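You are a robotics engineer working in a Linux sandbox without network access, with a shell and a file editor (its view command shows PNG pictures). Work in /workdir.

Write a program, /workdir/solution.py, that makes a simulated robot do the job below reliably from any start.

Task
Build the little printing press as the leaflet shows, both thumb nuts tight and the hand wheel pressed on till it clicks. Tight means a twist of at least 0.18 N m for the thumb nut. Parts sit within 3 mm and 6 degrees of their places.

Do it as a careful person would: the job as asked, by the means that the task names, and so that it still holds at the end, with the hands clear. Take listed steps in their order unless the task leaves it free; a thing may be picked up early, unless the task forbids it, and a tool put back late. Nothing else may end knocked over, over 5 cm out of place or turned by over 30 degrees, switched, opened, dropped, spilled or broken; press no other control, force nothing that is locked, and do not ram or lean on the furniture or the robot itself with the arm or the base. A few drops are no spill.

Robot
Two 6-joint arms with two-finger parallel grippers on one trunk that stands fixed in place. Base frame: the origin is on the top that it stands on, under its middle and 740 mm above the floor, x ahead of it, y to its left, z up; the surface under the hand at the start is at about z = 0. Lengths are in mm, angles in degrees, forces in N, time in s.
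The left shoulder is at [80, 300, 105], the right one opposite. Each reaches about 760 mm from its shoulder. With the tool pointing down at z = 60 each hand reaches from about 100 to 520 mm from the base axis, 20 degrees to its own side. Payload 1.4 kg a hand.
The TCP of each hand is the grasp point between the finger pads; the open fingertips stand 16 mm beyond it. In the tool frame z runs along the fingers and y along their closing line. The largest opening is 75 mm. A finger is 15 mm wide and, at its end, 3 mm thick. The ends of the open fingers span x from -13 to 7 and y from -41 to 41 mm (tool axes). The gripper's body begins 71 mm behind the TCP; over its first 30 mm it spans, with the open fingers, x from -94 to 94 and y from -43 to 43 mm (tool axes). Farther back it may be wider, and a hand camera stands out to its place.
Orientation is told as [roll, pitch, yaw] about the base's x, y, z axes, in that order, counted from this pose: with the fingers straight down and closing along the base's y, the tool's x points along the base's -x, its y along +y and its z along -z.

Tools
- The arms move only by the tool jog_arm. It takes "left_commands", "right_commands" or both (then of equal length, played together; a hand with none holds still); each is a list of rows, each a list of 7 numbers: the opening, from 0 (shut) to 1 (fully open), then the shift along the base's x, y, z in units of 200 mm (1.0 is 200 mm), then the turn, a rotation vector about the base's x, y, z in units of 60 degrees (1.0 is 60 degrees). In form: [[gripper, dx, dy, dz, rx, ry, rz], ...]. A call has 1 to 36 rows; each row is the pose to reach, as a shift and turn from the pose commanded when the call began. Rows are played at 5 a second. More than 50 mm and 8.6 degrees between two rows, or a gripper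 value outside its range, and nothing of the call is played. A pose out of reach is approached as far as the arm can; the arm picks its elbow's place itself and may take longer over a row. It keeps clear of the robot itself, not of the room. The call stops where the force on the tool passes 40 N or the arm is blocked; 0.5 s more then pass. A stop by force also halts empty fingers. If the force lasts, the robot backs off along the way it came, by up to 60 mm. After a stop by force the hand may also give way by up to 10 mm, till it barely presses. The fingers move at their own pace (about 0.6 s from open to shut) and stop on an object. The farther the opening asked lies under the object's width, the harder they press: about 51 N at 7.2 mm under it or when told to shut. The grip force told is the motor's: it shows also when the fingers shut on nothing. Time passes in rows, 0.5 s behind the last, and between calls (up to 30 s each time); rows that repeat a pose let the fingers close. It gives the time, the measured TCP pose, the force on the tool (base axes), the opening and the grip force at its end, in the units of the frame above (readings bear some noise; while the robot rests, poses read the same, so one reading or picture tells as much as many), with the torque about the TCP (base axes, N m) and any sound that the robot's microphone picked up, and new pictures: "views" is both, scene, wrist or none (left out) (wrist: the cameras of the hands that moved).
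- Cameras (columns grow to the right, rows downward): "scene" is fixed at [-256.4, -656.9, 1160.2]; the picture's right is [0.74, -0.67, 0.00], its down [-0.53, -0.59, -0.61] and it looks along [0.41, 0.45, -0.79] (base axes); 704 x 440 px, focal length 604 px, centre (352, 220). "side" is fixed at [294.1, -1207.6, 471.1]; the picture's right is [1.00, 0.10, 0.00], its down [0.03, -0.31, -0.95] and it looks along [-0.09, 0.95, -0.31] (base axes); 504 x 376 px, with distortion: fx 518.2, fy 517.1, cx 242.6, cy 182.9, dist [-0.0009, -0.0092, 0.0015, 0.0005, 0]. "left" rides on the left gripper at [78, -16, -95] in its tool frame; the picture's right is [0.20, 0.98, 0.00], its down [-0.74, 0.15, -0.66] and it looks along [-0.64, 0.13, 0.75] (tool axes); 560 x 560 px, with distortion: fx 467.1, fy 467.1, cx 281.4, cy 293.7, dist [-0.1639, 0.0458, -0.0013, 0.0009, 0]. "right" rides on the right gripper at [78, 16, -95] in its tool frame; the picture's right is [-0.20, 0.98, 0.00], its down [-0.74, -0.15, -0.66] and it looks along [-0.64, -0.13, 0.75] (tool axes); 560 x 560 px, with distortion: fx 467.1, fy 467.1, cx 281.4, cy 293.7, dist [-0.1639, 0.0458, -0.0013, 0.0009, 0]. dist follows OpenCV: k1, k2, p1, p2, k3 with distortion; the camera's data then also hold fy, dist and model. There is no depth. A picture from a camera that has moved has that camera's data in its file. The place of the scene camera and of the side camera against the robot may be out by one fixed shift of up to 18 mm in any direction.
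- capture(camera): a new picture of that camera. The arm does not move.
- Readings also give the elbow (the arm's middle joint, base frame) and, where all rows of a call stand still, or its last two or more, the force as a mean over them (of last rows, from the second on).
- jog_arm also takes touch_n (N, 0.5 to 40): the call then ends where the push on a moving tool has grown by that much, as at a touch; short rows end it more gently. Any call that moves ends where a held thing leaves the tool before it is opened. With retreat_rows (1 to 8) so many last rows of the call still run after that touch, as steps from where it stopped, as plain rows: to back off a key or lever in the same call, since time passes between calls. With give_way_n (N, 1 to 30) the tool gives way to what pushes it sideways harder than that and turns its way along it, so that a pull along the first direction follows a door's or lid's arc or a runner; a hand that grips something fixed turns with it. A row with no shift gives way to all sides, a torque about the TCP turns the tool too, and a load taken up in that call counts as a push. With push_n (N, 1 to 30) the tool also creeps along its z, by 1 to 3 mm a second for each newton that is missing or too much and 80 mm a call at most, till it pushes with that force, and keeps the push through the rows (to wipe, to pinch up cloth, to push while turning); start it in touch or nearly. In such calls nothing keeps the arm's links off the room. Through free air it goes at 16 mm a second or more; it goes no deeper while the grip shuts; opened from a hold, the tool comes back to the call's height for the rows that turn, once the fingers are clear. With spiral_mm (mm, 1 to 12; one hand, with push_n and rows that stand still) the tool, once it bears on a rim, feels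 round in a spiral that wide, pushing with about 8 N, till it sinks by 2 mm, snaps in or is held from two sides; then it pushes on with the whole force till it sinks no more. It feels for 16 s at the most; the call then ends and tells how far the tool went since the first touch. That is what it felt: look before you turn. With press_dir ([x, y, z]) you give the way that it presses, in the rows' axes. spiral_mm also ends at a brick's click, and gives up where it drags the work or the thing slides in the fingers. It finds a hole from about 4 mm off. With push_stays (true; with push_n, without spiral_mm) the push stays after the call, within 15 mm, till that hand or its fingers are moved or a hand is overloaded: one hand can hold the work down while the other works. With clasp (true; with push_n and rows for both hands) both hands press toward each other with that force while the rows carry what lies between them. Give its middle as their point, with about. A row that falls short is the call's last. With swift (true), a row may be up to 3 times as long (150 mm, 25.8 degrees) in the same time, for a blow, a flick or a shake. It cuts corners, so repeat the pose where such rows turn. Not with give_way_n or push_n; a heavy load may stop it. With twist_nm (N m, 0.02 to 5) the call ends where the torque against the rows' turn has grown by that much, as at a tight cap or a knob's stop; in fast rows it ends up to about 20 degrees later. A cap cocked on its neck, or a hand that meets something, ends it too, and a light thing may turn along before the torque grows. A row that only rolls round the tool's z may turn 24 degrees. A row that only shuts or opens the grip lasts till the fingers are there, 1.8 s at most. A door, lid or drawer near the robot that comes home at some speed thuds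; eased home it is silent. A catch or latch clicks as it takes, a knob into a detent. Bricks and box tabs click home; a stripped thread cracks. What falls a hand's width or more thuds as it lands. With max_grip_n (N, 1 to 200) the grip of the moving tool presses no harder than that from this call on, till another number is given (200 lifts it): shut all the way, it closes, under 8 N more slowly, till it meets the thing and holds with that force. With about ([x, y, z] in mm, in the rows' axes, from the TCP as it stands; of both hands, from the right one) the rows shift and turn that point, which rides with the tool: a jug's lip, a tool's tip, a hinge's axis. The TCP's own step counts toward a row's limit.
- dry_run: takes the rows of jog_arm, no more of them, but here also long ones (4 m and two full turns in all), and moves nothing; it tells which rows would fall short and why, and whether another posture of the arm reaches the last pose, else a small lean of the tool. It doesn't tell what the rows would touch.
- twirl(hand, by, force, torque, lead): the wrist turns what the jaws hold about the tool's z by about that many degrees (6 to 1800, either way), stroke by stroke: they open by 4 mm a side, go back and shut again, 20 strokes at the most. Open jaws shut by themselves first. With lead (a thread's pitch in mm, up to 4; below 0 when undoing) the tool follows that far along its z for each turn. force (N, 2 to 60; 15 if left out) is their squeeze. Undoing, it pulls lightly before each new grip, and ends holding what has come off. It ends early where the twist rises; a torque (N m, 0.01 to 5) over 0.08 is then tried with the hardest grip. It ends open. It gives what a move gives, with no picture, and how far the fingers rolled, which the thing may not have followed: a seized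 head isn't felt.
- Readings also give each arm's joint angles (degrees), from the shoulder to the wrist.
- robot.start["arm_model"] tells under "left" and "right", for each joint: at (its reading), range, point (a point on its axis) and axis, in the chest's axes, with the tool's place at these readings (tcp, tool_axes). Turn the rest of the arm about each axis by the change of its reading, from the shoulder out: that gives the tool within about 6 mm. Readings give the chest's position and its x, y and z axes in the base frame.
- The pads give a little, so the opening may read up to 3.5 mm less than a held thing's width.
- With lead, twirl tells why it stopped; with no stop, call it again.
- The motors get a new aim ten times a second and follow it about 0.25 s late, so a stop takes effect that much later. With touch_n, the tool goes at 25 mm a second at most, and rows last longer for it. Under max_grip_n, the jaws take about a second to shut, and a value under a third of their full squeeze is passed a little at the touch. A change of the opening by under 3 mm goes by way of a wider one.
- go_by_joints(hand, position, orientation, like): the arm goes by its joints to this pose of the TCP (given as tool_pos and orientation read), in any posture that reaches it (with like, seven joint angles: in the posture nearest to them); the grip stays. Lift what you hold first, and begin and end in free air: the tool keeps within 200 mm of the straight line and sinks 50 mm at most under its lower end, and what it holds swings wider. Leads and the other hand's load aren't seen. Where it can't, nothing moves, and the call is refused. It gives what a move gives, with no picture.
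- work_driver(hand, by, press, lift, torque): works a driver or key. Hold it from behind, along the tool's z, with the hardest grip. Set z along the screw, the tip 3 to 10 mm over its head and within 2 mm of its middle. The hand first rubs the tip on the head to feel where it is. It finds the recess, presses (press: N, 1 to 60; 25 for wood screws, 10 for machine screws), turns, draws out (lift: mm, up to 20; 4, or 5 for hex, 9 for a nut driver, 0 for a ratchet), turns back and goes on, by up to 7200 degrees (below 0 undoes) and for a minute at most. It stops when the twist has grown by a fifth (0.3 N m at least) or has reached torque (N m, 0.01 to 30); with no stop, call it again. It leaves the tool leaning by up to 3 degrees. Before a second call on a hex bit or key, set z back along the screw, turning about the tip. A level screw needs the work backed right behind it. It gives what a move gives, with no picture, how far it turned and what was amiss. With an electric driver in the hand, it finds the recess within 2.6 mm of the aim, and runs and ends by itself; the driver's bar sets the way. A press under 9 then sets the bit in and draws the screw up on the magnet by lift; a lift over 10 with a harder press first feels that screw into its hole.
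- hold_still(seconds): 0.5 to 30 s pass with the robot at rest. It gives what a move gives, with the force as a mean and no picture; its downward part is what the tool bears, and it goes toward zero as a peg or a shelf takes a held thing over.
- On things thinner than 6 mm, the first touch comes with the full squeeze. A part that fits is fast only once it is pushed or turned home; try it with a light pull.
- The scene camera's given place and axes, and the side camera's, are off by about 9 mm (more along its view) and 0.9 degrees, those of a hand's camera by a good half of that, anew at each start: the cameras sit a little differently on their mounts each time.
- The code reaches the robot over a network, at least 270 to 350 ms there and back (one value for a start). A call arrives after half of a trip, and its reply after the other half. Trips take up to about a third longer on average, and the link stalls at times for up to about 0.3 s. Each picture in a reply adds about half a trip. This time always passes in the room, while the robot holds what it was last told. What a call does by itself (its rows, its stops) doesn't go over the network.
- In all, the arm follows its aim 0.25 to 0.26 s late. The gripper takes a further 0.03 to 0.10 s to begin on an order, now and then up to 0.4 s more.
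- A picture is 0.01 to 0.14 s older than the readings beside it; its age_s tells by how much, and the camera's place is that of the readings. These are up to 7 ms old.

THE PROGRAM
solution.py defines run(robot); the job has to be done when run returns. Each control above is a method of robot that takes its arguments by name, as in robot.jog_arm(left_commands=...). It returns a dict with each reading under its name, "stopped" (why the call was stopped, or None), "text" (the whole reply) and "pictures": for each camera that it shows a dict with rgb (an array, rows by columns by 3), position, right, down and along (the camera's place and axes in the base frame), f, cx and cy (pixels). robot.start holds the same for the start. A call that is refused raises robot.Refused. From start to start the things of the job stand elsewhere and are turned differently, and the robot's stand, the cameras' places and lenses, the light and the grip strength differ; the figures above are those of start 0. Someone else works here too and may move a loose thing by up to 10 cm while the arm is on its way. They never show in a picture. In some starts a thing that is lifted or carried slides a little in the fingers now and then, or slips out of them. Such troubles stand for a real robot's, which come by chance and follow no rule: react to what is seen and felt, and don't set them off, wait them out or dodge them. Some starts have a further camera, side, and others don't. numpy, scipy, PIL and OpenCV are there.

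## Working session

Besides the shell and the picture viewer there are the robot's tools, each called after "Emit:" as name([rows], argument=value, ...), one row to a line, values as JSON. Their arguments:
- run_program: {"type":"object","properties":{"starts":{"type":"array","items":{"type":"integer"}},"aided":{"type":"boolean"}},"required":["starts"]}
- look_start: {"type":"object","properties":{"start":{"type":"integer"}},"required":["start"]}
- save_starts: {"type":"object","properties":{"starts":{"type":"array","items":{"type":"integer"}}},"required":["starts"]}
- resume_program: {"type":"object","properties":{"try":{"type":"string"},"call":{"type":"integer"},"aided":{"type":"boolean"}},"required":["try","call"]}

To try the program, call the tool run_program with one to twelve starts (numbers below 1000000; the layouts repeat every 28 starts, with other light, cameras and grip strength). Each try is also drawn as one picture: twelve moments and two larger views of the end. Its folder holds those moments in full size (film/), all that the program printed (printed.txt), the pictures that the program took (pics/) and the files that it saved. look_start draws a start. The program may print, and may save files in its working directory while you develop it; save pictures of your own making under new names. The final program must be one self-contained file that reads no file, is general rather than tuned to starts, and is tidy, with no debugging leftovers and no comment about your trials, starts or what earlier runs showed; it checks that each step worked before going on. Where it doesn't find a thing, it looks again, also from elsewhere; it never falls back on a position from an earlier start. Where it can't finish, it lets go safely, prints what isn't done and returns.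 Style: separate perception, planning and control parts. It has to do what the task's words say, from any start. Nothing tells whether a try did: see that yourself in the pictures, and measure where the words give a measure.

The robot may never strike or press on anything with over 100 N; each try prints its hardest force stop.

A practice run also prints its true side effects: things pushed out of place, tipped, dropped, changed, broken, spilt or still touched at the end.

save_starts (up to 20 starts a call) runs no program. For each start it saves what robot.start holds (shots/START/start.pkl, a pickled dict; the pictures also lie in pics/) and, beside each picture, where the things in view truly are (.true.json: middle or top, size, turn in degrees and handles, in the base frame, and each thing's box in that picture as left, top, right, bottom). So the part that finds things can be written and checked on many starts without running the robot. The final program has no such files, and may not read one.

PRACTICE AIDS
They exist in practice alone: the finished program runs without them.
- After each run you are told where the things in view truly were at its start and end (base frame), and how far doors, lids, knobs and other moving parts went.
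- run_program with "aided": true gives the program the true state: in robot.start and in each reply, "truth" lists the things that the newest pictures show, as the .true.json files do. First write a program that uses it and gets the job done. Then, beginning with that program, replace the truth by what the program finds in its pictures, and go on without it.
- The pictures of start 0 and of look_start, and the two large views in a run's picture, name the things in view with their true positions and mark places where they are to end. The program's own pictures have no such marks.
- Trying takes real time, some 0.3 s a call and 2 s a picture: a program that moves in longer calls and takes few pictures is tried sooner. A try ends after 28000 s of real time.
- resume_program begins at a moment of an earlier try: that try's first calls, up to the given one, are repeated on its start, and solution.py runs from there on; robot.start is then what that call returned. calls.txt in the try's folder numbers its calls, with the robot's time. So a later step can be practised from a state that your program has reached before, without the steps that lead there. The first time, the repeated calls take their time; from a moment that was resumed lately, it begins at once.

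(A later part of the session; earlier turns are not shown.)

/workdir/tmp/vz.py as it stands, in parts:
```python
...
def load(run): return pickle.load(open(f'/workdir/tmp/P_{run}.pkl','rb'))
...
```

```bash
cd /workdir && cat src/p65*.py src/p70*.py
```

```text
# =============================================================================
# PLANNING: grasps, and the way of a part from where it lies to its seat
# =============================================================================

FINGERTIP = np.array([-1.3, 0.0, 16.0])
LET_GO = 5.0            # how much the fingers open to let go
HOVER = 6.0             # distance before the close fit at which a part is lined up
BACK_OFF = 40.0         # length of the straight way to a grasp
SPARE_DROP = 3.0
RELAY_COST = 8.0


@dataclass(eq=False)
class Grasp:
    """The tool's pose in a part's frame, and the width between the pads."""
    tool: np.ndarray
    width: float
    cost: float = 0.0


@lru_cache(maxsize=None)
def grasps_of(kind):
    """All different grasps of a kind of part."""
    part, grasps, seen = Obstacles([(kind.shape, np.eye(4))]), [], np.zeros((1, 4, 4))
    for grip in kind.grips:
        for lead, roll, pitch in itertools.product(grip.leads, (0, 180), np.arange(0, 360, 7.5)):
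            tool = (pose(grip.point, swing(Y, grip.across)) @ turn(Z, roll) @ turn(Y, pitch)
                    @ shift(*(lead * Z - FINGERTIP)))
            if np.abs(seen - tool).max((1, 2)).min() > 0.02:
                seen = np.vstack([seen, kind.symmetries @ tool])
                if part.from_pieces(hand_pieces(tool, grip.width + LET_GO), 3) > 1.0:
                    grasps.append(Grasp(tool, grip.width, grip.cost + 0.1 * grip.leads.index(lead)))
    return grasps


def awkwardness(tools):
    """A cost for a tool that leans, above all about its x."""
    return 2.5 * (1 + tools[..., 2, 2]) + 25 * tools[..., 2, 1] ** 2


def lowest_point(tools, opening):
    corners = np.vstack([apply(t, shape.corners) for shape, t in hand_pieces(np.eye(4), opening)])
    return (tools[..., 2, :3] @ corners.T).min(-1) + tools[..., 2, 3]


class SeatTable:
    """How near to a seat each pose of the tool can bring a part. All poses are in the frame's axes."""

    def __init__(self, kind, seat, filled):
        self.kind, self.seat, self.known = kind, seat, {}
        self.obstacles = Obstacles([(FRAME.shape, np.eye(4)), (TABLE, np.eye(4))] + [(k.shape, t) for k, t in filled])

    def release(self, tool, width):
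        """The least distance from the seat that the hand can reach, and its clearance up to there."""
        key = (tool.round(1).tobytes(), width)
            kind, least, self.known[key] = self.kind, 8.0, (np.inf, 0.0)
            highest = kind.drop + SPARE_DROP
            near = np.arange(highest, -0.1, -1.0 if highest < 20 else -3.0)
            for height in np.r_[np.arange(highest + 12, kind.entry + 2 * HOVER, 12), near]:
                pieces = hand_pieces(pose(height * kind.way_out) @ tool, width + LET_GO)
                least = self.obstacles.from_pieces(pieces, least)
                if least < 0.5 or (height < kind.drop and least < min(2.5, self.known[key][1] - 0.3)):
                    break
                if height <= highest:
                    self.known[key] = (float(height), least)

    def cost(self, tool, width, held):
        """A part that is held already may be fitted with less to spare than one that is yet to be taken."""
        height, clearance = self.release(tool, width)
        if clearance < (0.5 if held else 1.5) or height > self.kind.drop + SPARE_DROP * held:
            return np.inf
        return 1.5 * height / self.kind.drop + 4 / max(clearance, 1.0)


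@dataclass(eq=False)
class Handling:
    """An arm at a part, to take it or to leave it."""
    arm: "Arm"
    grasp: Grasp
    part: np.ndarray
    seat: np.ndarray = None

    @property
    def tool(self):
        return self.part @ self.grasp.tool


def free_spots(scene, radius, without, near, count):
    """Level places with room around them, near the given points."""
    obstacles = Obstacles(scene.obstacles(without))
    ring = np.vstack([np.c_[circle(r, sides=16), np.zeros(16)] for r in (0.3 * radius, 0.65 * radius, radius)])
    spots = []
    for centre in near:
        offsets = np.array(list(itertools.product(np.arange(-120, 121, 20), np.arange(-140, 141, 20), [0])))
        points = centre + offsets
        points = points[(np.abs(scene.inside_board(points)) > radius + 12) & (scene.inside_board(points) > -120)]
        points[:, 2] = scene.ground(points)
        room = np.array([obstacles.from_points(p + ring + 5 * Z, 60) for p in points])
        merit = room - 0.15 * np.linalg.norm(points - centre, axis=1) - 25 * (points[:, 2] < BOARD_TOP)
        for _ in range(count):
            for spot in spots:
                merit[np.linalg.norm(points - spot, axis=1) < 70] = -np.inf
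            merit[room < 12] = -np.inf
            if len(points) and np.isfinite(merit.max()):
                spots.append(points[np.argmax(merit)])
    return spots


class Transfer:
    """Finds the cheapest chain of takings and leavings that brings a part to one of its seats.

    A station is a resting pose of the part: 0 where it lies, 1 the seats, the others places
    where it can be set down to be taken anew. A hold is a grasp in one of the arms.
    """

    SOURCE, GOAL = 0, 1

    def __init__(self, arms, scene, thing, tables, shun=()):
        self.arms, self.scene, self.thing, self.kind, self.shun = arms, scene, thing, thing.kind, shun
        self.holder = next((arm for arm in arms if arm.load and arm.load.thing is thing), None)
        self.grasps = list(grasps_of(self.kind))
        if self.holder:
            self.grasps.append(Grasp(inverse(self.holder.load.pose), self.holder.load.grasp.width))
        self.tools = np.array([g.tool for g in self.grasps])
        self.rooms = {arm: Room(arm, scene, [thing], arm.other.parking) for arm in arms}
        self.others = Obstacles(scene.obstacles([thing]))
        self.rows = {key: [] for key in ("station", "hold", "part", "take", "leave")}
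        self.tables, self.checked, self.stations = {}, set(), 2
        if not self.holder:
            self.add_source()
        for table in tables:
            self.add_seat(table)

    def add(self, stations, grasps, parts, take, leave, lifts):
        """Adds, for each arm, those of the rows that it reaches with the part at all of the lifts."""
        tools = parts @ self.tools[grasps]
        first = len(self.rows["hold"])
        for k, arm in enumerate(self.arms):
            cost = awkwardness(tools) + np.max([reach_cost(arm, shifted(tools, lift)) for lift in lifts], 0)
            keep = np.isfinite(cost)
            new = dict(station=stations, hold=grasps + k * len(self.grasps), part=parts,
                       take=cost + take + np.array([g.cost for g in self.grasps])[grasps], leave=cost + leave)
            for key, values in new.items():
                old = self.rows[key]
                self.rows[key] = np.concatenate([old, values[keep]]) if len(old) else values[keep]
        return range(first, len(self.rows["hold"]))

    def pairs(self, parts, steepest):
        """The grasps and part poses with the fingers pointing down enough and closing nearly level."""
        tools = parts[:, None] @ self.tools
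        p, g = np.nonzero((tools[..., 2, 2] < -np.cos(np.radians(steepest))) & (np.abs(tools[..., 2, 1]) < 0.5))
        return p, g, tools[p, g]

    def add_source(self):
        parts = self.thing.pose @ self.kind.symmetries
        p, g, tools = self.pairs(parts, 60)
        keep = lowest_point(tools, 30) > self.scene.ground(self.thing.middle) + self.kind.floor
        self.add(np.full(keep.sum(), self.SOURCE), g[keep], parts[p[keep]], 0.0, np.inf, [0 * Z, 15 * Z])

    def add_seat(self, table):
        out = self.scene.frame.pose[:3, :3] @ self.kind.way_out
        parts = self.scene.frame.pose @ table.seat @ self.kind.symmetries
        p, g, _ = self.pairs(parts, 95)
        lifts = [out * self.kind.drop, out * (self.kind.entry + HOVER)]
        for row in self.add(np.full(len(p), self.GOAL), g, parts[p], np.inf, 0.0, lifts):
            self.tables[row] = table

    def add_relays(self):
        """Stations between the arms and before each of them, in each of the part's resting poses."""
        kind = self.kind
        near = [np.array([260.0, y, 0]) for y in (0, 230, -230)]
        spots = free_spots(self.scene, kind.radius, [self.thing], near, 2)
        places = np.array([pose(s) @ turn(Z, yaw) for s in spots for yaw in range(0, 360, 30)]).reshape(-1, 4, 4)
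        upright = (self.thing.pose @ kind.symmetries)[:, 2, :3] @ kind.ups[0]
        turning = upright.max() < 0.8
        tilts = [np.eye(4)] + [turn(axis, 14 * s) for axis in (X, Y) for s in BOTH if turning]
        for up in kind.ups if turning else kind.ups[:1]:
            stations = self.stations + np.arange(len(places))
            self.stations += len(places)
            for k, tilt in enumerate(tilts):
                resting = tilt @ kind.standing(up)
                parts = shift(z=-apply(resting, kind.shape.corners)[:, 2].min()) @ resting @ kind.symmetries
                p, g, tools = self.pairs(parts, 45)
                keep = (np.abs(tools[:, 2, 1]) < 0.12) & (lowest_point(tools, 30) > (-3.5 if kind is PAD else 1.0))
                if keep.any() and len(places):
                    placed = (places[:, None] @ parts[p[keep]]).reshape(-1, 4, 4)
                    self.add(np.repeat(stations, keep.sum()), np.tile(g[keep], len(places)), placed,
                             np.inf if k else 0.0, 2.0 if k else 0.0, [8 * Z])

    def handling(self, row):
        arm, grasp = divmod(self.rows["hold"][row], len(self.grasps))
        table = self.tables.get(row)
        return Handling(self.arms[arm], self.grasps[grasp], self.rows["part"][row], table and table.seat)

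    def approach(self, handling):
        """The opening with which to come to a lying part, and the clearance from other things."""
        part, best = Obstacles([(self.kind.shape, handling.part)]), (MAX_OPENING, -FAR)
        for spare in (18, 12, 7):
            opening, least = min(handling.grasp.width + spare, MAX_OPENING), spare / 2
            for back in (0, 12, 25, BACK_OFF):
                pieces = hand_pieces(handling.tool @ shift(z=-back), opening)
                least = min(self.others.from_pieces(pieces, least), part.from_pieces(pieces, least) + 2)
            best = max(best, (opening, least), key=lambda option: option[1])
            if least > 4:
                break
        return best

    def extra_cost(self, row):
        """What a close look at the clearances adds to a row's cost."""
        h, table = self.handling(row), self.tables.get(row)
        if table:
            local = inverse(self.scene.frame.pose) @ h.tool
            cost = table.cost(local, h.grasp.width, h.grasp not in grasps_of(self.kind))
            out = self.scene.frame.pose[:3, :3] @ self.kind.way_out
            if not np.isfinite(cost):
                return cost
            tool, opening = shifted(h.tool, out * table.release(local, h.grasp.width)[0]), h.grasp.width + LET_GO
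        else:
            opening, clearance = self.approach(h)
            if clearance < 1.5:
                return np.inf
            on_purpose = 4 * Z if self.kind is PAD and self.rows["station"][row] != self.SOURCE else 0
            cost, tool = 6 / clearance, shifted(h.tool, on_purpose)
            cost += 3 * sum(gap(h.tool, earlier)[0] < 8 and gap(h.tool, earlier)[1] < 10 for earlier in self.shun)
        return cost if self.rooms[h.arm].clearance(h.arm.calibration.joints(tool), opening, limit=2) > 0.5 else np.inf

    def chain(self):
        """The rows of the cheapest chain by the costs as they stand."""
        r, holds = self.rows, len(self.arms) * len(self.grasps)
        if not len(r["hold"]):
            return None
        own = np.arange(holds) % len(self.grasps) >= len(grasps_of(self.kind))
        take = np.where(own[r["hold"]], np.inf, r["take"])
        lying = np.full(self.stations, np.inf)
        for _ in range(5 if self.stations > 2 else 1):
            onward = np.where(np.arange(self.stations) == self.GOAL, 0.0, lying + RELAY_COST)
            leaving, held = r["leave"] + onward[r["station"]], np.full(holds, np.inf)
            np.minimum.at(held, r["hold"], leaving)
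            taking = take + held[r["hold"]]
            np.minimum.at(lying, r["station"], taking)
        rows, station = [], self.SOURCE
        while station != self.GOAL:
            if self.holder and not rows:
                hold = (self.arms.index(self.holder) + 1) * len(self.grasps) - 1
                if not np.isfinite(held[hold]):
                    return None
            elif np.isfinite(lying[station]) and len(rows) < 12:
                rows.append(int(np.argmin(np.where(r["station"] == station, taking, np.inf))))
                hold = r["hold"][rows[-1]]
            else:
                return None
            rows.append(int(np.argmin(np.where(r["hold"] == hold, leaving, np.inf))))
            station = r["station"][rows[-1]]
        return rows

    def check(self, row):
        self.checked.add(row)
        extra = self.extra_cost(row)
        self.rows["take"][row] += extra
        self.rows["leave"][row] += extra

    def search(self, patience):
        """Checks the rows of the cheapest chain until one stands; a checked row is given a head start."""
        for _ in range(patience):
            rows = self.chain()
            if rows is None:
                return None
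            fresh = [row for row in rows if row not in self.checked]
            if not fresh:
                return [self.handling(row) for row in rows]
            for row in fresh:
                self.check(row)
                for key in ("take", "leave"):
                    self.rows[key][row] -= 1.6
        return None

    def plan(self):
        """Takings and leavings in turn (a held part's begin with a leaving), or None."""
        direct = self.search(2000)
        if direct is None:
            self.add_relays()
        return direct or self.search(1500)
# =============================================================================
# CONTROL: one arm
# =============================================================================

ROW_UNITS = np.r_[[200.0] * 3, [np.pi / 3] * 3]
ROWS_PER_CALL = 36
MOST_BIAS = np.radians(3.5)


class Setback(Exception):
    """A step went wrong in a way that a new attempt may mend."""


@dataclass
class Load:
    """A held thing, its pose in the tool frame, and the grasp that it was taken with."""
    thing: Thing
    pose: np.ndarray
    grasp: "Grasp"
    width: float


def timed(hand, path, speed):
    """One posture per row along a path, with a soft start and end; speed 1 is near the rows' limit."""
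    steps = resample(hand, path, 8.0)[0]
    tools = [forward(hand, q) for q in steps]
    effort = np.cumsum([0] + [max(d / 40, a / 6.8, 1e-6) for d, a in map(gap, tools, tools[1:])]) / speed
    count = int(effort[-1]) + 1
    pace = np.convolve(np.ones(count), [0.5, 1, 1, 0.5, 0.15])
    return np.array([np.interp(np.cumsum(pace) / pace.sum() * effort[-1], effort, joint) for joint in steps.T]).T


class Arm:
    """Moves one arm in world coordinates and takes its pictures.

    The joints are soft, so the arm tells apart where it is (q), where it is meant to be (rest)
    and what the motors were told (sent), which is rest with a bias against friction and load.
    """

    def __init__(self, robot, hand):
        self.robot, self.hand, self.other, self.load = robot, hand, None, None
        self.calibration = Calibration(hand, camera_mount(robot.start, hand))
        self.q = self.rest = self.sent = backward(hand, read_pose(robot.start, hand))
        self.bias, self.play, self.grip = np.zeros(6), np.zeros(6), 1.0
        self.parking = np.radians([20 * SIDES[hand], -35, 105, 70, 0, 0])
        self.read(robot.start)

    @property
    def tool(self):
        return self.calibration.tool(self.q, self.play)

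    @property
    def aim(self):
        return self.calibration.tool(self.rest)

    @property
    def carried(self):
        return self.load and (self.load.thing.kind.shape, self.load.pose)

    def read(self, reply):
        q = backward(self.hand, read_pose(reply, self.hand))
        self.q, self.play = q, np.clip(self.play + (q - self.q) / JOINT_PLAY, -1, 1)
        self.opening, self.force = reply[self.hand + "_opening"], np.array(reply[self.hand + "_contact_force"])

    def start_afresh(self):
        """After a stop the robot commands the pose that it measures."""
        self.rest = self.sent = self.q
        self.bias = np.zeros(6)

    def jog(self, rows, **options):
        reply = self.robot.jog_arm(**{self.hand + "_commands": rows}, **options)
        self.read(reply)
        self.other.read(reply)
        return reply

    def follow(self, postures, **options):
        """Plays one row for each posture."""
        postures = list(postures)
        while postures:
            origin, rows = forward(self.hand, self.sent), []
            while postures and len(rows) < ROWS_PER_CALL and (not rows or np.linalg.norm(rows[-1][4:]) < 2.6):
                self.rest = postures.pop(0)
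                self.sent = within_limits(self.rest + self.bias, 0.2)
                rows.append([self.grip, *(difference(origin, forward(self.hand, self.sent)) / ROW_UNITS).tolist()])
            try:
                reply = self.jog(rows, **options)
            except self.robot.Refused as refusal:
                self.sent = backward(self.hand, origin)
                self.rest = self.sent - self.bias
                raise Setback(f"the {self.hand} arm's move was refused: {refusal}")
            trouble = reply["stopped"] or next((key for key in reply if "out of reach" in key), None)
            if trouble:
                self.start_afresh()
                raise Setback(f"the {self.hand} arm stopped: {trouble}")

    def travel(self, path, speed=1.0):
        if not self.load:
            self.rest, self.bias = self.sent, np.zeros(6)
        self.follow(timed(self.hand, [self.rest, *path[1:]], speed))

    def postures_along(self, tools):
        """Postures on straight lines from the present aim through these tool poses."""
        path, before = [self.rest], self.aim
        for tool in tools:
            distance, angle = gap(before, tool)
            count = int((distance + 2 * angle) / 10) + 1
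            path += [self.calibration.joints(between(before, tool, k / count)) for k in range(1, count + 1)]
            before = tool
        if np.isnan(path).any():
            raise Setback(f"the {self.hand} arm is too short for a move")
        return [self.rest] + [within_limits(q, 0.3) for q in path[1:]]

    def line(self, *tools, speed=0.25, **options):
        self.follow(timed(self.hand, self.postures_along(tools), speed), **options)

    def settle(self, tolerance=0.8, point=(0, 0, 10), tries=4):
        """Corrects the pose in free air until the readings show a point of the tool within the tolerance."""
        for k in range(tries):
            distance = np.linalg.norm(apply(self.tool, point) - apply(self.aim, point))
            if distance < tolerance and gap(self.tool, self.aim)[1] < max(0.6, tolerance):
                return
            gain = 0.9 if distance > 2.5 else 0.6
            self.bias = np.clip(self.bias + gain * (self.rest - self.q), -MOST_BIAS, MOST_BIAS)
            self.follow([self.rest])

    def set_opening(self, opening):
        self.grip = float(np.clip(opening / MAX_OPENING, 0, 1))
        self.jog([[self.grip, 0, 0, 0, 0, 0, 0]] * 3)

    def capture(self):
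        """A picture placed by the readings alone, with the hand's own fingers and load blocked out."""
        picture = Picture(self.robot.capture(camera=self.hand)["pictures"][self.hand])
        picture.pose = self.tool @ self.calibration.mount
        picture.held = finger_pieces(np.eye(4), self.opening) + ([self.carried] if self.load else [])
        covered = sum(picture.silhouette(shape, self.tool @ t) for shape, t in picture.held)
        picture.blocked = cv2.dilate(covered, np.ones((17, 17), np.uint8)) > 0
        picture.q, picture.play = self.q, self.play
        picture.sighting = self.calibration.sight(picture, self.q, self.play)
        return picture

    def look(self):
        """A picture placed by the readings and the grid."""
        picture = self.capture()
        if picture.sighting is not None:
            self.calibration.learn(picture.sighting)
        self.place(picture)
        return picture

    def place(self, picture):
        picture.pose = self.calibration.best_pose(picture.q, picture.play, picture.sighting)
        picture.tool = picture.pose @ inverse(self.calibration.mount)
        picture.occluders = [(shape, picture.tool @ t, 1.0) for shape, t in picture.held]
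```

```bash
cd /workdir && cat src/p80*.py src/p85*.py src/p90*.py tmp/dev.py tmp/tru.py tmp/mock.py tmp/t1.py tmp/vz.py
```

```text
# =============================================================================
# CONTROL: going about and looking
# =============================================================================

TALLEST_PART = 150.0
SURVEY_SPAN = 480.0
WELL_SEEN = 0.42
LYING = belief((6, 6, 2.5, 5, 5, 10))


class Workplace:
    """The two arms in their scene: planned moves, pictures, and what these tell of the parts."""

    def __init__(self, robot):
        self.robot, self.scene = robot, Scene()
        self.arms = left, right = [Arm(robot, hand) for hand in SIDES]
        left.other, right.other = right, left

    def room(self, arm, without=()):
        held = [a.load.thing for a in self.arms if a.load]
        if self.scene.things and self.scene.frame in held:
            held += self.scene.built()
        return Room(arm, self.scene, [*held, *without])

    def go(self, arm, goal, alone=True):
        """Moves an arm to a posture along a clear path, once the other arm is out of the way."""
        if alone:
            self.park(arm.other)
        path = plan_path(self.room(arm), arm.rest, goal, arm.opening, arm.carried)
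        if path is None:
            raise Setback(f"the {arm.hand} arm has no clear way")
        arm.travel(path, 0.6 if arm.load else 1.0)

    def park(self, arm):
        if np.abs(arm.q - arm.parking).max() > 0.1:
            self.go(arm, arm.parking, alone=False)

    def look(self, arm):
        picture = arm.look()
        picture.occluders += [(shape, t, 0.0) for shape, t in self.room_in_view(arm, picture)]
        return picture

    def room_in_view(self, arm, picture):
        things = [t for t in self.scene.things if not (arm.load and arm.load.thing is t)]
        pieces = [(t.kind.shape, t.pose) for t in things] + arm_pieces(arm.other, arm.other.q)
        return [(shape, t) for shape, t in pieces if picture.frames(picture.project(apply(t, shape.corners)), 0).any()]

    def survey(self):
        """Calibrates both arms and returns pictures of all that they reach, taken from above any part."""
        unknown = Shape([box((-200, 900), 1200, (0, TALLEST_PART)), box((SURVEY_SPAN + 20, 900), 1200, (0, 300)), box(900, (560, 900), (0, 900))], step=1000)
        self.scene.fixtures = [(MAST, np.eye(4)), (unknown, np.eye(4))]
        for arm in self.arms:
            arm.line(shift(z=TALLEST_PART - 8 - arm.aim[2, 3]) @ arm.aim, speed=0.5)
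            arm.travel([arm.rest, raised(arm.hand, arm.rest, TALLEST_PART + 55), arm.parking])
        pictures = {}
        for arm, rows in zip(self.arms, ((130, 300, 470, 640), (100, -70, -240, -400))):
            taken = pictures[arm] = []
            for k, y in enumerate(rows):
                for x in (110, 290, 470)[::(-1) ** k]:
                    for q, _ in itertools.islice(plan_views(self.room(arm), np.array([x, y, 0.0]), (300, 340, 380)), 1):
                        self.go(arm, q)
                        taken.append(arm.capture())
            arm.calibration.learn_afresh([p.sighting for p in taken if p.sighting is not None])
        tie_together(*[arm.calibration for arm in self.arms], self.robot.start)
        for arm in self.arms:
            for picture in pictures[arm]:
                arm.place(picture)
        self.scene.fixtures = [(MAST, self.arms[0].calibration.base)]
        return [p for taken in pictures.values() for p in taken]

    def nearest_arm(self, point):
        busy = [arm for arm in self.arms if np.abs(arm.q - arm.parking).max() > 0.1]
        return min(self.arms, key=lambda a: np.linalg.norm(point - arm_base(a.hand)) - 130 * (a in busy))

    def view(self, arm, point, distance, earlier=(), direction=Z, see=None):
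        """A picture of a point, from another side than the earlier pictures."""
        shun = [p.pose[:3, 3] - point for p in earlier]
        self.park(arm.other)
        for q, _ in itertools.islice(plan_views(self.room(arm), point, distance * np.array([1, 0.85, 0.7, 1.25, 1.6]),
                                                direction, shun, see=see), 4):
            if plan_path(self.room(arm), arm.rest, q, arm.opening, arm.carried) is not None:
                self.go(arm, q)
                return self.look(arm)
        raise Setback(f"the {arm.hand} arm finds no place to look from")

    def locate(self, thing, arm=None, views=2):
        """Looks at a thing from close by and brings its pose up to date; False if it is not there."""
        arm, kind, pictures = arm or self.nearest_arm(thing.middle), thing.kind, []
        self.open_hand(arm)
        for _ in range(views):
            pictures.append(self.view(arm, thing.middle, 120 + 1.2 * kind.radius, pictures))
        fit = fit_around(kind.shape, thing.pose, pictures, LYING)
        if fit.score > WELL_SEEN:
            self.update(thing, fit.pose)
        return fit.score > WELL_SEEN

    def update(self, thing, t):
        if thing.kind is FRAME:
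            self.scene.move_frame(t)
        else:
            thing.pose = thing.kind.nearest(t, thing.pose)

    def open_hand(self, arm):
        if arm.grip < 1 and not arm.load and self.room(arm).clearance(arm.q, MAX_OPENING) > 5:
            arm.set_opening(MAX_OPENING)
# =============================================================================
# CONTROL: taking, leaving and fitting parts
# =============================================================================

IN_HAND = (1.5, 0.4, 1.0, 0.7, 3.0, 0.7)
PRESS = 7.0             # how far the aim passes a touch; the soft arm then presses with a few newtons


def note(*words):
    pass


class Search:
    """Where to try next for an opening that was missed; each miss makes the places around it less likely."""

    def __init__(self, way_out, doubt=0.9, window=0.55):
        steps = np.arange(-3, 3.01, 0.15)
        across = swing(Z, way_out)[:, :2].T
        self.places, self.window = np.array(list(itertools.product(steps, steps))) @ across, window
        self.chance = np.exp(-0.5 * (self.places ** 2).sum(1) / doubt ** 2)

    def hits(self, aims):
        return np.exp(-(np.linalg.norm(self.places - aims[..., None, :], axis=-1) / self.window) ** 3)

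    def next(self):
        return self.places[np.argmax(self.hits(self.places) @ self.chance)]

    def missed(self, aim):
        self.chance *= 1 - 0.85 * self.hits(aim)


class Hands(Workplace):
    """Single handlings of parts. Each is checked; a failed one raises Setback."""

    def as_read(self, arm, picture, t):
        """A pose seen in a picture that was just taken, as the arm's readings have it."""
        return arm.tool @ inverse(picture.tool) @ t

    def take(self, thing, handling, opening):
        arm, kind, grasp = handling.arm, thing.kind, handling.grasp
        self.go(arm, within_reach(arm, handling.tool @ shift(z=-BACK_OFF)))
        arm.set_opening(opening)
        picture = self.look(arm)
        fit = fit_shape(kind.shape, handling.part, [picture], belief((1.2, 1.2, 0.4, 0.7, 0.7, 2)))
        note("pregrasp", fit.score, fit.support, difference(handling.part, fit.pose) / RADIANS)
        if fit.support > 30 and fit.score < WELL_SEEN:
            raise Setback(f"the {kind.name} is no longer where it was")
        tool = self.as_read(arm, picture, kind.nearest(fit.pose, handling.part)) @ grasp.tool
        for back, tolerance in ((18, 1.5), (0, 1.0)):
            arm.line(tool @ shift(z=-back))
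            arm.settle(tolerance)
        arm.set_opening(0)
        note("closed", arm.opening, grasp.width, difference(tool, arm.tool) / RADIANS)
        if abs(arm.opening - grasp.width + 1) > 4.5:
            self.let_go(arm, opening)
            raise Setback(f"the fingers did not close on the {kind.name}")
        arm.load = Load(thing, inverse(grasp.tool), grasp, arm.opening)
        self.lift(arm, 45)
        self.see_load(arm, self.look(arm))

    def lift(self, arm, height):
        steps = [shift(z=z) @ arm.aim for z in (min(height, 15), height)]
        arm.line(*[arm.calibration.tool(within_reach(arm, t)) for t in steps], speed=0.2)

    def see_load(self, arm, picture):
        """Measures how the held part sits in the fingers."""
        load = arm.load
        kind, expected = load.thing.kind, picture.tool @ load.pose
        prior = belief(IN_HAND, picture.tool)
        fit = fit_around(kind.shape, expected, [picture], prior)
        note("in hand", fit.score, fit.support, difference(load.pose, inverse(picture.tool) @ fit.pose) / RADIANS, arm.opening)
        if abs(arm.opening - load.width) > 3 or (fit.support > 30 and fit.score < 0.3):
            raise Setback(f"the {kind.name} is not held as it should be")
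        load.pose = inverse(picture.tool) @ kind.nearest(fit.pose, expected)

    def let_go(self, arm, opening, way=None, distance=BACK_OFF):
        """Opens the fingers and draws them back, along the tool unless a way is given."""
        if arm.load:
            arm.load.thing.pose = arm.tool @ arm.load.pose
        arm.load = None
        arm.line(arm.tool)
        arm.set_opening(opening)
        arm.rest, arm.bias = arm.sent, np.zeros(6)
        way = -arm.tool[:3, 2] if way is None else way
        steps = [pose(way * d) @ arm.tool for d in np.linspace(0, distance, 4)[1:]]
        arm.line(*[arm.calibration.tool(within_reach(arm, t)) for t in steps])

    def leave(self, handling):
        """Sets the held part down at a free place."""
        arm, load = handling.arm, handling.arm.load
        self.go(arm, within_reach(arm, shift(z=BACK_OFF) @ handling.tool))
        self.see_load(arm, self.look(arm))
        tool = handling.part @ inverse(load.pose)
        tool = shift(z=max(0.0, self.scene.ground(tool[:3, 3]) + 0.5 - lowest_point(tool, load.width))) @ tool
        arm.line(shift(z=5) @ tool)
        arm.settle(1.5)
        arm.line(shift(z=-2) @ tool, speed=0.1)
        self.let_go(arm, min(load.grasp.width + 14, MAX_OPENING))


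class Fitting:
    """Brings a held part to its seat, steering by the frame as the hand's own camera sees it."""

    def __init__(self, hands, handling):
        self.hands, self.arm, self.load = hands, handling.arm, handling.arm.load
        self.kind, self.frame = self.load.thing.kind, hands.scene.frame.pose
        self.seat = inverse(self.frame) @ handling.part

    @property
    def pivot(self):
        return apply(self.load.pose, self.kind.middle)

    def tool_at(self, height, aside=0.0):
        return self.frame @ pose(height * self.kind.way_out + aside) @ self.seat @ inverse(self.load.pose)

    def position(self):
        """The part's distance from its seat, and its offset across the way there."""
        part = inverse(self.frame) @ self.arm.tool @ self.load.pose
        offset = apply(part, self.kind.middle) - apply(self.seat, self.kind.middle)
        height = float(offset @ self.kind.way_out)
        return height, offset - height * self.kind.way_out

    def hover(self, height, aside=0.0, tolerance=1.0):
        self.arm.line(self.tool_at(height, aside))
        self.arm.settle(tolerance, self.pivot)

    def sight(self):
        hands, arm = self.hands, self.arm
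        picture = hands.look(arm)
        hands.see_load(arm, picture)
        fit = fit_around(FRAME.shape, hands.scene.frame.pose, [picture], belief((1, 1, 0.5, 0.15, 0.15, 0.5)), 0.45)
        note("frame", fit.score, fit.support, difference(hands.scene.frame.pose, fit.pose) / RADIANS)
        if fit.support > 60 and fit.score < 0.3:
            raise Setback("the frame is no longer where it was")
        self.frame = hands.as_read(arm, picture, fit.pose)

    def line_up(self):
        kind, arm = self.kind, self.arm
        self.hands.go(arm, within_reach(arm, self.tool_at(kind.entry + 32)))
        self.sight()
        for height in sorted({kind.entry, kind.close_fit or kind.entry}, reverse=True):
            self.hover(height + HOVER)
            self.sight()

    def enter(self, tries=25):
        """Taps around the expected place until the part sinks into its close fit."""
        search, level = Search(self.kind.way_out), self.kind.close_fit
        for _ in range(tries):
            aside = search.next()
            self.hover(level + 3, aside, 0.8)
            self.arm.line(self.tool_at(level - PRESS, aside), speed=0.1)
            height, offset = self.position()
            note("tap", aside, offset, height - level)
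            if height < level - 3:
                return offset
            search.missed(offset)
        raise Setback(f"the {self.kind.name} does not go in")


def describe(h):
    return None
# =============================================================================
# CONTROL: the steps of the leaflet
# =============================================================================

class Builder(Hands):

    def bring(self, thing, table):
        """Takes a part, changing hands or grasps as needed, until it is held fit for its seat."""
        for _ in range(10):
            transfer = Transfer(self.arms, self.scene, thing, [table])
            chain = transfer.plan()
            if chain is None:
                raise Setback(f"the {thing.kind.name} cannot be brought to its seat")
            note("plan", [describe(h) for h in chain])
            if not transfer.holder:
                self.take(thing, chain[0], transfer.approach(chain[0])[0])
            elif chain[0].seat is not None:
                return chain[0]
            else:
                self.leave(chain[0])
                if not self.locate(thing, chain[1].arm):
                    raise Setback(f"the {thing.kind.name} is not where it was set down")
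        raise Setback(f"the {thing.kind.name} cannot be taken the right way")

    def set_in(self, fitting, table):
        arm, kind, load = fitting.arm, fitting.kind, fitting.load
        fitting.line_up()
        aside = fitting.enter() if kind.close_fit else 0.0
        height = min(table.release(fitting.seat @ inverse(load.pose), load.grasp.width)[0], kind.drop + SPARE_DROP)
        if kind.close_fit is None:
            fitting.hover(height + 3, tolerance=0.5)
        arm.line(fitting.tool_at(height - (3 if height == 0 else 0), aside), speed=0.15)
        note("release", height, fitting.position())
        self.let_go(arm, load.grasp.width + LET_GO, fitting.frame[:3, :3] @ kind.way_out, kind.entry + 20 - height)
        load.thing.pose, load.thing.seat = self.scene.frame.pose @ fitting.seat, table.seat

    def table(self, kind, seat):
        return SeatTable(kind, seat, [(t.kind, t.seat) for t in self.scene.built()])
"""Development harness: recording proxy, checkpoints, truth seeding."""
import sys,pickle,time,copyreg,os,traceback; sys.path.insert(0,'/workdir/tmp')
import lib
from tru import *
KINDS={k.name:k for k in STOCK}
def get_kind(n): return KINDS[n]
copyreg.pickle(Kind,lambda k:(get_kind,(k.name,)))
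SHAPES={k.name:k.shape for k in STOCK}; SHAPES.update(mast=MAST,palm=PALM,back=HAND_BACK,foot=ARM_FOOT)
for d,n in ((FINGERS,'f'),(FINGERTIPS,'t'),(FINGER_ROOTS,'r'),(ARM_LINKS,'l')):
    for k,v in d.items(): SHAPES[n+str(k)]=v
SID={id(v):k for k,v in SHAPES.items()}
class Pk(pickle.Pickler):
    def persistent_id(s,o):
        if isinstance(o,Rec): return 'robot'
        if isinstance(o,Shape): return SID.get(id(o))
class Un(pickle.Unpickler):
    robot=None
    def persistent_load(s,k): return s.robot if k=='robot' else SHAPES[k]
def dump(o,fn):
    with open(fn,'wb') as f: Pk(f).dump(o)
def undump(fn,robot=None):
    with open(fn,'rb') as f: u=Un(f); u.robot=robot; return u.load()
class Rec:
    def __init__(s,r): s.r=r; s.start=r.start; s.Refused=r.Refused; s.n=0; s.log=[]; s.truth=r.start.get('truth'); s.last=None
    def __getattr__(s,name):
        f=getattr(s.r,name)
        def call(**k):
            s.n+=1
            rep=f(**k); s.last=rep
            if 'truth' in rep: s.truth=rep['truth']
            s.log.append((s.n,name,k,{a:b for a,b in rep.items() if a!='pictures'}))
            return rep
        return call
T0=time.time()
def say(*a):
    with open('dev.txt','a') as f: print('[%d %.0f/%.0fs]'%(R.n if R else 0,time.process_time(),time.time()-T0),*a,file=f)
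R=None; PICS=[]
def hook_pictures():
    place=Arm.place
    def place2(s,p):
        place(s,p)
        if not hasattr(p,'num'): p.num=len(PICS); p.hand=s.hand; p.call=R.n; p.truth=R.truth; PICS.append(None); keep.append(p)
    Arm.place=place2
keep=[]
def flush():
    os.makedirs('P',exist_ok=True)
    while keep:
        p=keep.pop(0); d=dict(p.__dict__); d['rgb']=cv2.imencode('.png',p.rgb)[1]; d['blocked']=cv2.imencode('.png',p.blocked.astype(np.uint8))[1]
        dump(d,'P/%03d.pkl'%p.num)
def getpic(run,n):
    import glob
    d=undump(glob.glob('/workdir/runs/%03d_*'%run)[0]+'/P/%03d.pkl'%n); p=Picture.__new__(Picture); p.__dict__.update(d)
    p.rgb=cv2.imdecode(d['rgb'],1); p.blocked=cv2.imdecode(d['blocked'],0)>0; return p
def begin(robot):
    global R
    R=Rec(robot); hook_pictures(); return R
def finish():
    flush(); pickle.dump(R.log,open('log.pkl','wb'))
def checkpoint(b,name):
    flush(); dump((b,R.n,len(PICS)),'ck_%s.pkl'%name); say('CK',name,'call',R.n)
def restore(run,name):
    import glob
    b,R.n,n=undump(glob.glob('/workdir/runs/%03d_*'%run)[0]+'/ck_%s.pkl'%name,R); PICS.extend([None]*n); return b
def truth_to_world(cal,st):
    B=board_pose(st['truth'])@shift(15.3,0,0)
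    t=read_pose(st,cal.hand); d=cal.tool(backward(cal.hand,t))[:3,3]-apply(inverse(B),t[:3,3])
    return shift(*np.round(d[:2]/50)*50)@inverse(B)
def err(b,thing,tr=None):
    """error of a thing against the newest truth (in the thing's true axes)"""
    ts=[t for t in truth_things(tr or R.truth,b.W) if t.kind is thing.kind]
    if not ts: return None
    t=min(ts,key=lambda t:np.linalg.norm(t.middle-thing.middle))
    return np.r_[thing.middle-t.middle,gap(thing.kind.nearest(thing.pose,t.pose),t.pose)[1]].round(1)
def seeded(b):
    b.W=truth_to_world(b.arms[0].calibration,R.start); n=int(os.getcwd().split('start')[-1])%28
    tr=pickle.load(open('/workdir/tmp/T.pkl','rb'))[n]; seed(b.scene,tr,b.W)
lib.note=lambda *a: say(' ',*[round(x,2) if isinstance(x,float) else x for x in a])
lib.describe=rel
def seat_err(b,th):
    f=[t for t in truth_things(R.truth) if t.kind is FRAME]; ts=[t for t in truth_things(R.truth) if t.kind is th.kind]
    if not f or not ts: return None
    return min(((apply(inverse(f[0].pose),t.middle)-apply(th.seat,th.kind.middle)).round(1) for t in ts),key=np.linalg.norm)
def relocate(b,th):
    for _ in range(3):
        if b.locate(th): return True
        ts=[t for t in truth_things(R.truth,b.W) if t.kind is th.kind]
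        say('reseed'); 
        if ts: th.pose=min(ts,key=lambda t:np.linalg.norm(t.middle-th.middle)).pose
    return False
import sys,pickle,time; sys.path.insert(0,'/workdir/tmp')
from lib import *
np.set_printoptions(precision=2,suppress=True,linewidth=200)
NAMES={'press frame':FRAME,'brass lower bearing':BRASS,'white upper bearing':WHITE,'steel roller':STEEL,'black rubber roller':BLACK,'press bed':BED,'red felt pad':PAD,'teal top bridge':BRIDGE,'thumb nut':NUT,'red hand wheel':WHEEL}
OFF={FRAME:shift(z=-67),BRASS:shift(z=-11.6),WHITE:shift(z=-20),NUT:shift(z=-8),STEEL:turn(Z,90),BLACK:turn(Z,90)@shift(-10),BRIDGE:shift(z=-4),PAD:shift(z=-2),BED:shift(z=-11),WHEEL:turn(Z,-90)@shift(-12.5)}
def truth_things(tr,W=np.eye(4)):
    return [Thing(NAMES[t['name']],W@shift(*t['centre'])@turn(Z,t['yaw'])@OFF[NAMES[t['name']]]) for t in tr if t['name'] in NAMES]
def board_pose(tr):
    b=[t for t in tr if t['name']=='grey work board'][0]; return shift(*b['centre'][:2],0)@turn(Z,b['yaw']+90)
def seed(scene,tr,W):
    scene.things=truth_things(tr,W); B=W@board_pose(tr); c=B[:2,3]
    scene.board=np.array([c-(270,460),c+(270,460)])
    scene.fixtures=[(MAST,W),(Shape([prism(1,[(58,0),(270,0),(200,275),(185,275)],(-215,215)),box((-700,400),(570,700),(0,800)),box((275,400),900,(0,800))],step=1000),B)]
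class FakeRobot:
    def __init__(s,n): s.start=pickle.load(open(f'/workdir/shots/{n}/start.pkl','rb'))
def fake(n):
    r=FakeRobot(n); arms=[Arm(r,h) for h in SIDES]; arms[0].other,arms[1].other=arms[1],arms[0]
    tr=pickle.load(open('/workdir/tmp/T.pkl','rb'))[n]; B=board_pose(tr); W=turn(Z,-heading(B))
    for a in arms:
        foot=arm_base(a.hand); a.calibration.values[:2]=(apply(W,foot)-foot)[:2]; a.calibration.values[5]=-heading(B); a.q=a.rest=a.parking
    sc=Scene(); seed(sc,tr,W); return arms,sc
def rel(h):
    t=h.tool; return f"{h.arm.hand[0]} tcp{t[:3,3].round()} lean{angle_between(t[:3,2],-Z):.0f} w{h.grasp.width} q{np.degrees(h.arm.calibration.joints(t)).round()} g{h.grasp.tool[:3,3].round()}"
"""Offline smoke test of solution.py: a kinematic robot with blank pictures. usage: mock.py run ckname"""
import sys,os,glob; sys.path.insert(0,'/workdir/tmp'); sys.path.insert(0,'/workdir')
from dev import *
import dev
class Mock:
    class Refused(Exception): pass
    def __init__(s,run,ck):
        d=glob.glob('/workdir/runs/%03d_*'%run)[0]; s.n=int(d.split('start')[-1])
        b,n,_=undump(d+'/ck_%s.pkl'%ck); s.p={a.hand:forward(a.hand,a.q) for a in b.arms}; s.o={a.hand:a.opening for a in b.arms}
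        s.st=pickle.load(open(f'/workdir/shots/{s.n%28}/start.pkl','rb')); s.truth=pickle.load(open('/workdir/tmp/T.pkl','rb'))[s.n%28]; s.start=dict(s.st,truth=s.truth)
    def reply(s):
        r=dict(stopped=None,text='',truth=s.truth)
        for h,t in s.p.items():
            r.update({h+'_tool_pos':t[:3,3].tolist(),h+'_orientation':Rotation.from_matrix(t[:3,:3]@TOOL_DOWN).as_euler('xyz',degrees=True).tolist(),h+'_opening':s.o[h],h+'_contact_force':[0,0,0],h+'_moment':[0,0,0],h+'_grasp_force':0})
        return r
    def jog_arm(s,**k):
        for h in SIDES:
            if h+'_commands' in k:
                rows=np.array(k[h+'_commands']); assert len(rows)<=36
                P=[s.p[h]]+[displaced(s.p[h],r[1:]*ROW_UNITS) for r in rows]
                assert all(gap(a,b)[0]<=50 and gap(a,b)[1]<=8.6 for a,b in zip(P,P[1:])),[gap(a,b) for a,b in zip(P,P[1:])]
                s.p[h]=P[-1]; s.o[h]=rows[-1,0]*75
        return s.reply()
    def capture(s,camera): return dict(pictures={camera:s.st['pictures'][camera]})
    def __getattr__(s,n): return lambda **k:s.reply()
if __name__=='__main__':
    m=Mock(int(sys.argv[1]),sys.argv[2]); d=f'/tmp/mock_start{m.n}'; os.makedirs(d,exist_ok=True); os.chdir(d); open('dev.txt','w')
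    def fake_fit(shape,guess,pictures,prior,*a,**k): return Fit(guess,.8,100,prior)
    lib.fit_shape=fake_fit; Calibration.sight=lambda *a:None
    so=Arm.set_opening
    def set_opening(s,o):
        so(s,o)
        if o==0: s.opening=m.o[s.hand]=sys._getframe(1).f_locals['grasp'].width if 'grasp' in sys._getframe(1).f_locals else 0
    Arm.set_opening=set_opening
    jog=m.jog_arm
    def jog2(**k):
        o=dict(m.o); jog(**k)
        for h in SIDES:
            if m.o[h]==0: m.o[h]=o[h]
        return m.reply()
    m.jog_arm=jog2
    import solution; solution.run(m); print(open('dev.txt').read()[-int(sys.argv[3]) if len(sys.argv)>3 else -1500:])
from tru import *
from multiprocessing import Pool
def one(n):
    arms,sc=fake(n); filled=[]; out='%2d rL%d '%(n,np.linalg.norm((sc.frame.pose[:3,3]-arm_base('left'))[:2])); t0=time.time(); det=[]
    for kind in (BRASS,STEEL,BED,PAD,BLACK,WHITE,BRIDGE,NUT,WHEEL):
        things=[t for t in sc.things if t.kind is kind]
        while len(things)<len(kind.seats): things.append(Thing(kind,shift(300,-20,6))); sc.things.append(things[-1])
        for th,seat in zip(things,kind.seats):
            tb=SeatTable(kind,seat,filled); tr=Transfer(arms,sc,th,[tb]); pl=tr.plan()
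            if pl is None: out+=' %s:NONE'%kind.name[:3].upper()
            else:
                h,c=tb.release(inverse(sc.frame.pose)@pl[-1].tool,pl[-1].grasp.width)
                out+=' %s:%s%d/%d/%.0f'%(kind.name[:3],''.join(x.arm.hand[0] for x in pl[::2]),angle_between(pl[-1].tool[:3,2],-Z),h,c)
            th.pose=sc.frame.pose@seat; th.seat=seat; filled=filled+[(kind,seat)]
    return out+' %ds'%(time.time()-t0)
if __name__=='__main__':
    with Pool(2) as p:
        for o in p.imap(one,[int(a) for a in sys.argv[1:]] or range(28)): print(o,flush=True)
import sys,pickle,time; sys.path.insert(0,'/workdir/tmp')
from lib import *
np.set_printoptions(precision=2,suppress=True,linewidth=200)
def load(run): return pickle.load(open(f'/workdir/tmp/P_{run}.pkl','rb'))
def bright(im,g=0.6): return (255*(im/255.)**g).astype(np.uint8)
def view(p,centre,half_mm=None,size=500,items=(),half=None,flip=True,g=0.6,px=None):
    u,v=p.project(np.array(centre,float)) if px is None else px
    if half is None: half=half_mm*467/np.linalg.norm(np.array(centre)-p.pose[:3,3])
    s=size/2/half*(-1 if flip else 1)
    M=np.array([[s,0,size/2-s*u],[0,s,size/2-s*v]])
    im=cv2.warpAffine(bright(p.rgb,g),M,(size,size),flags=cv2.INTER_CUBIC)
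    for shape,t in items:
        o=outline(shape,t,p)
        for (a,b),c in zip(o.pixels@M[:,:2].T+M[:,2],o.contour):
            cv2.circle(im,(int(a*16),int(b*16)),14,(255,0,255) if c else (0,255,0),-1,cv2.LINE_AA,4)
    return im
def sheet(ims,cols,fn='/workdir/tmp/a.png'):
    ims=list(ims)
    while len(ims)%cols: ims.append(np.zeros_like(ims[0]))
    cv2.imwrite(fn,np.vstack([np.hstack(ims[i:i+cols]) for i in range(0,len(ims),cols)])[:,:,::-1])
def label(im,t): cv2.putText(im,str(t),(4,16),cv2.FONT_HERSHEY_SIMPLEX,.5,(255,255,0),1,cv2.LINE_AA); return im
```

```bash
cd /workdir && ls runs/019_start1 runs/019_start1/film | head -50; grep CK runs/019_start1/dev.txt; tail -30 runs/019_start1/dev.txt | cut -c1-220; python3 - <<'E'
import pickle
T=pickle.load(open('/workdir/tmp/T.pkl','rb'))
for t in T[1]: print({k:v for k,v in t.items() if k not in('box',)})
E
```

```text
runs/019_start1:
P
calls.txt
ck_bed0.pkl
ck_black0.pkl
ck_brass0.pkl
ck_brass1.pkl
ck_bridge0.pkl
ck_felt0.pkl
ck_steel0.pkl
ck_survey.pkl
ck_white0.pkl
ck_white1.pkl
dev.txt
film
film.png
log.pkl
pics
printed.txt
solution.py

runs/019_start1/film:
00_0s.png
01_44s.png
02_79s.png
03_130s.png
04_168s.png
05_240s.png
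06_301s.png
07_422s.png
08_525s.png
09_726s.png
10_855s.png
11_960s.png
[42 18/107s] CK survey call 42
[76 28/212s] CK brass0 call 76
[121 36/322s] CK brass1 call 121
[212 64/571s] CK steel0 call 212
[242 70/651s] CK bed0 call 242
[270 82/737s] CK felt0 call 270
[307 89/817s] CK black0 call 307
[338 97/908s] CK white0 call 338
[376 105/1007s] CK white1 call 376
[413 112/1110s] CK bridge0 call 413
[338 97/908s] CK white0 call 338
[344 101/931s] white bearing True [-2.3 -0.4  0.1  0.8]
[344 101/932s]   plan ['r tcp[ 564. -256.   48.] lean23 w19 q[  5.  40.  67.  54. -19. -46.] g[-0.  6. 42.]', 'r tcp[191. 119. 125.] lean22 w19 q[77. 26. 71. 56. -7. -8.] g[-0.  6. 42.]']
[347 102/937s]   pregrasp 0.84 324 [ 0.01  0.   -0.04  0.04 -0.15  0.03]
[354 102/944s]   closed 18.1 19 [-0.02  0.72 -0.08  0.15  0.15  0.24]
[356 102/949s]   in hand 0.79 251 [ 1.19  0.31  1.08  0.02  0.53 -0.12] 17.6
[356 102/950s]   plan ['r tcp[191. 120. 127.] lean23 w19 q[77. 26. 72. 55. -7. -8.] g[-0.  6. 43.]']
[359 103/964s]   in hand 0.75 252 [-0.11 -0.09  0.08  0.05  0.03  0.1 ] 17.6
[359 103/964s]   frame 0.77 265 [ 0.06  0.01 -0.68 -0.05 -0.04 -0.01]
[365 104/973s]   in hand 0.79 252 [-0.04 -0.08 -0.06  0.05 -0.   -0.05] 17.6
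[365 104/973s]   frame 0.77 216 [ 0.34  0.35 -0.84 -0.03 -0.07 -0.03]
[369 104/981s]   tap [-0. -0.  0.] [ 0.2  -0.41  0.  ] -1.14
[372 105/990s]   tap [-0.15  0.45  0.  ] [-0.14 -0.09  0.  ] -9.22
[373 105/1000s]   release 0.0 (-0.4231640107424255, array([ 0.11, -0.92,  0.  ]))
[376 105/1006s] SEATED [ 0.  -0.2 -0.5]
[376 105/1007s] CK white1 call 376
[381 107/1024s] bridge True [-2.6  1.1  0.2  0.1]
[381 108/1025s]   plan ['r tcp[ 475. -240.   31.] lean30 w26 q[ -7.  32.  95.  54. -31.  83.] g[ 6.  0. 16.]', 'r tcp[231. 124. 140.] lean30 w26 q[ 88.  38.  58.  79.  28. -88.] g[ 6.  0. 16.]']
[385 109/1039s]   pregrasp 0.85 321 [ 0.08  0.22 -0.3  -0.69  0.09  0.08]
[391 109/1045s]   closed 25.2 26 [-0.07 -1.15 -0.31 -0.1  -0.08 -0.04]
[393 109/1050s]   in hand 0.77 185 [ 1.7   0.23  0.98 -0.03 -0.04  0.01] 25.2
[393 109/1050s]   plan ['r tcp[229. 124. 140.] lean30 w26 q[ 89.  39.  58.  79.  28. -88.] g[ 8. -0. 16.]']
[397 111/1081s]   in hand 0.81 185 [-0.01  0.   -0.43 -0.14  1.02  0.02] 25.2
[397 111/1081s]   frame 0.89 38 [ 0.2  -0.12 -0.25  0.05  0.04 -0.07]
[403 111/1089s]   in hand 0.8 185 [ 0.01 -0.05 -0.19  0.01  0.18  0.02] 25.2
[403 111/1089s]   frame 0.91 37 [ 0.16  0.04 -0.25 -0.01 -0.01 -0.03]
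[409 112/1103s]   tap [-0. -0.  0.] [ 0.18 -0.85  0.  ] -6.6
[410 112/1105s]   release 4.0 (4.635119623378245, array([ 0.12, -1.52,  0.  ]))
[413 112/1110s] SEATED [ 0. -1.  0.]
[413 112/1110s] CK bridge0 call 413
{'name': 'press frame', 'centre': [211.0, 137.0, 73.0], 'size': [140.0, 130.0, 134.0], 'yaw': 179.0, 'tilt': 0, 'foot_top_z': [6.0, 140.0]}
{'name': 'brass lower bearing', 'centre': [334.0, 54.0, 18.0], 'size': [19.0, 28.0, 23.0], 'yaw': 138.0, 'tilt': 0, 'foot_top_z': [6.0, 29.0]}
{'name': 'white upper bearing', 'centre': [224.0, -132.0, 26.0], 'size': [19.0, 28.0, 40.0], 'yaw': -158.0, 'tilt': 0, 'foot_top_z': [6.0, 46.0]}
{'name': 'brass lower bearing', 'centre': [483.0, 34.0, 18.0], 'size': [19.0, 28.0, 23.0], 'yaw': -68.0, 'tilt': 0, 'foot_top_z': [6.0, 29.0]}
{'name': 'white upper bearing', 'centre': [550.0, -228.0, 26.0], 'size': [19.0, 28.0, 40.0], 'yaw': 146.0, 'tilt': 0, 'foot_top_z': [6.0, 46.0]}
{'name': 'steel roller', 'centre': [266.0, 316.0, 22.0], 'size': [32.0, 32.0, 116.0], 'yaw': -179.0, 'tilt': 90, 'foot_top_z': [4.0, 40.0]}
{'name': 'black rubber roller', 'centre': [277.0, -94.0, 22.0], 'size': [32.0, 32.0, 136.0], 'yaw': -179.0, 'tilt': 90, 'foot_top_z': [4.0, 40.0]}
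{'name': 'press bed', 'centre': [355.0, 529.0, 23.0], 'size': [78.0, 190.0, 22.0], 'yaw': -143.0, 'tilt': 7, 'foot_top_z': [1.0, 45.0]}
{'name': 'red felt pad', 'centre': [413.0, 374.0, 16.0], 'size': [56.0, 130.0, 4.0], 'yaw': -89.0, 'tilt': 0, 'foot_top_z': [14.0, 18.0]}
{'name': 'teal top bridge', 'centre': [458.0, -215.0, 18.0], 'size': [111.0, 64.0, 8.0], 'yaw': -89.0, 'tilt': 0, 'foot_top_z': [14.0, 22.0]}
{'name': 'thumb nut', 'centre': [401.0, 157.0, 14.0], 'size': [26.0, 24.0, 16.0], 'yaw': -176.0, 'tilt': 0, 'foot_top_z': [6.0, 22.0]}
{'name': 'thumb nut', 'centre': [500.0, -13.0, 14.0], 'size': [26.0, 24.0, 16.0], 'yaw': 94.0, 'tilt': 0, 'foot_top_z': [6.0, 22.0]}
{'name': 'red hand wheel', 'centre': [335.0, -264.0, 33.0], 'size': [55.0, 52.0, 25.0], 'yaw': 1.0, 'tilt': 90, 'foot_top_z': [2.0, 64.0]}
{'name': 'grey work board', 'centre': [459.0, 121.0, 7.0], 'size': [920.0, 540.0, 14.0], 'yaw': -89.0, 'tilt': 0, 'foot_top_z': [0.0, 14.0]}
{'name': 'yellow t-shirt', 'centre': [351.0, -539.0, 33.0], 'corners': [[272.0, -585.0, 8.0], [439.0, -604.0, 13.0], [435.0, -469.0, 4.0], [288.0, -460.0, 16.0]], 'top_z': 113.0}
{'name': 'leaflet', 'centre': [618.0, 125.0, 139.0], 'size': [420.0, 193.0, 265.0], 'yaw': -89.0, 'tilt': 0, 'foot_top_z': [6.0, 271.0]}
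```

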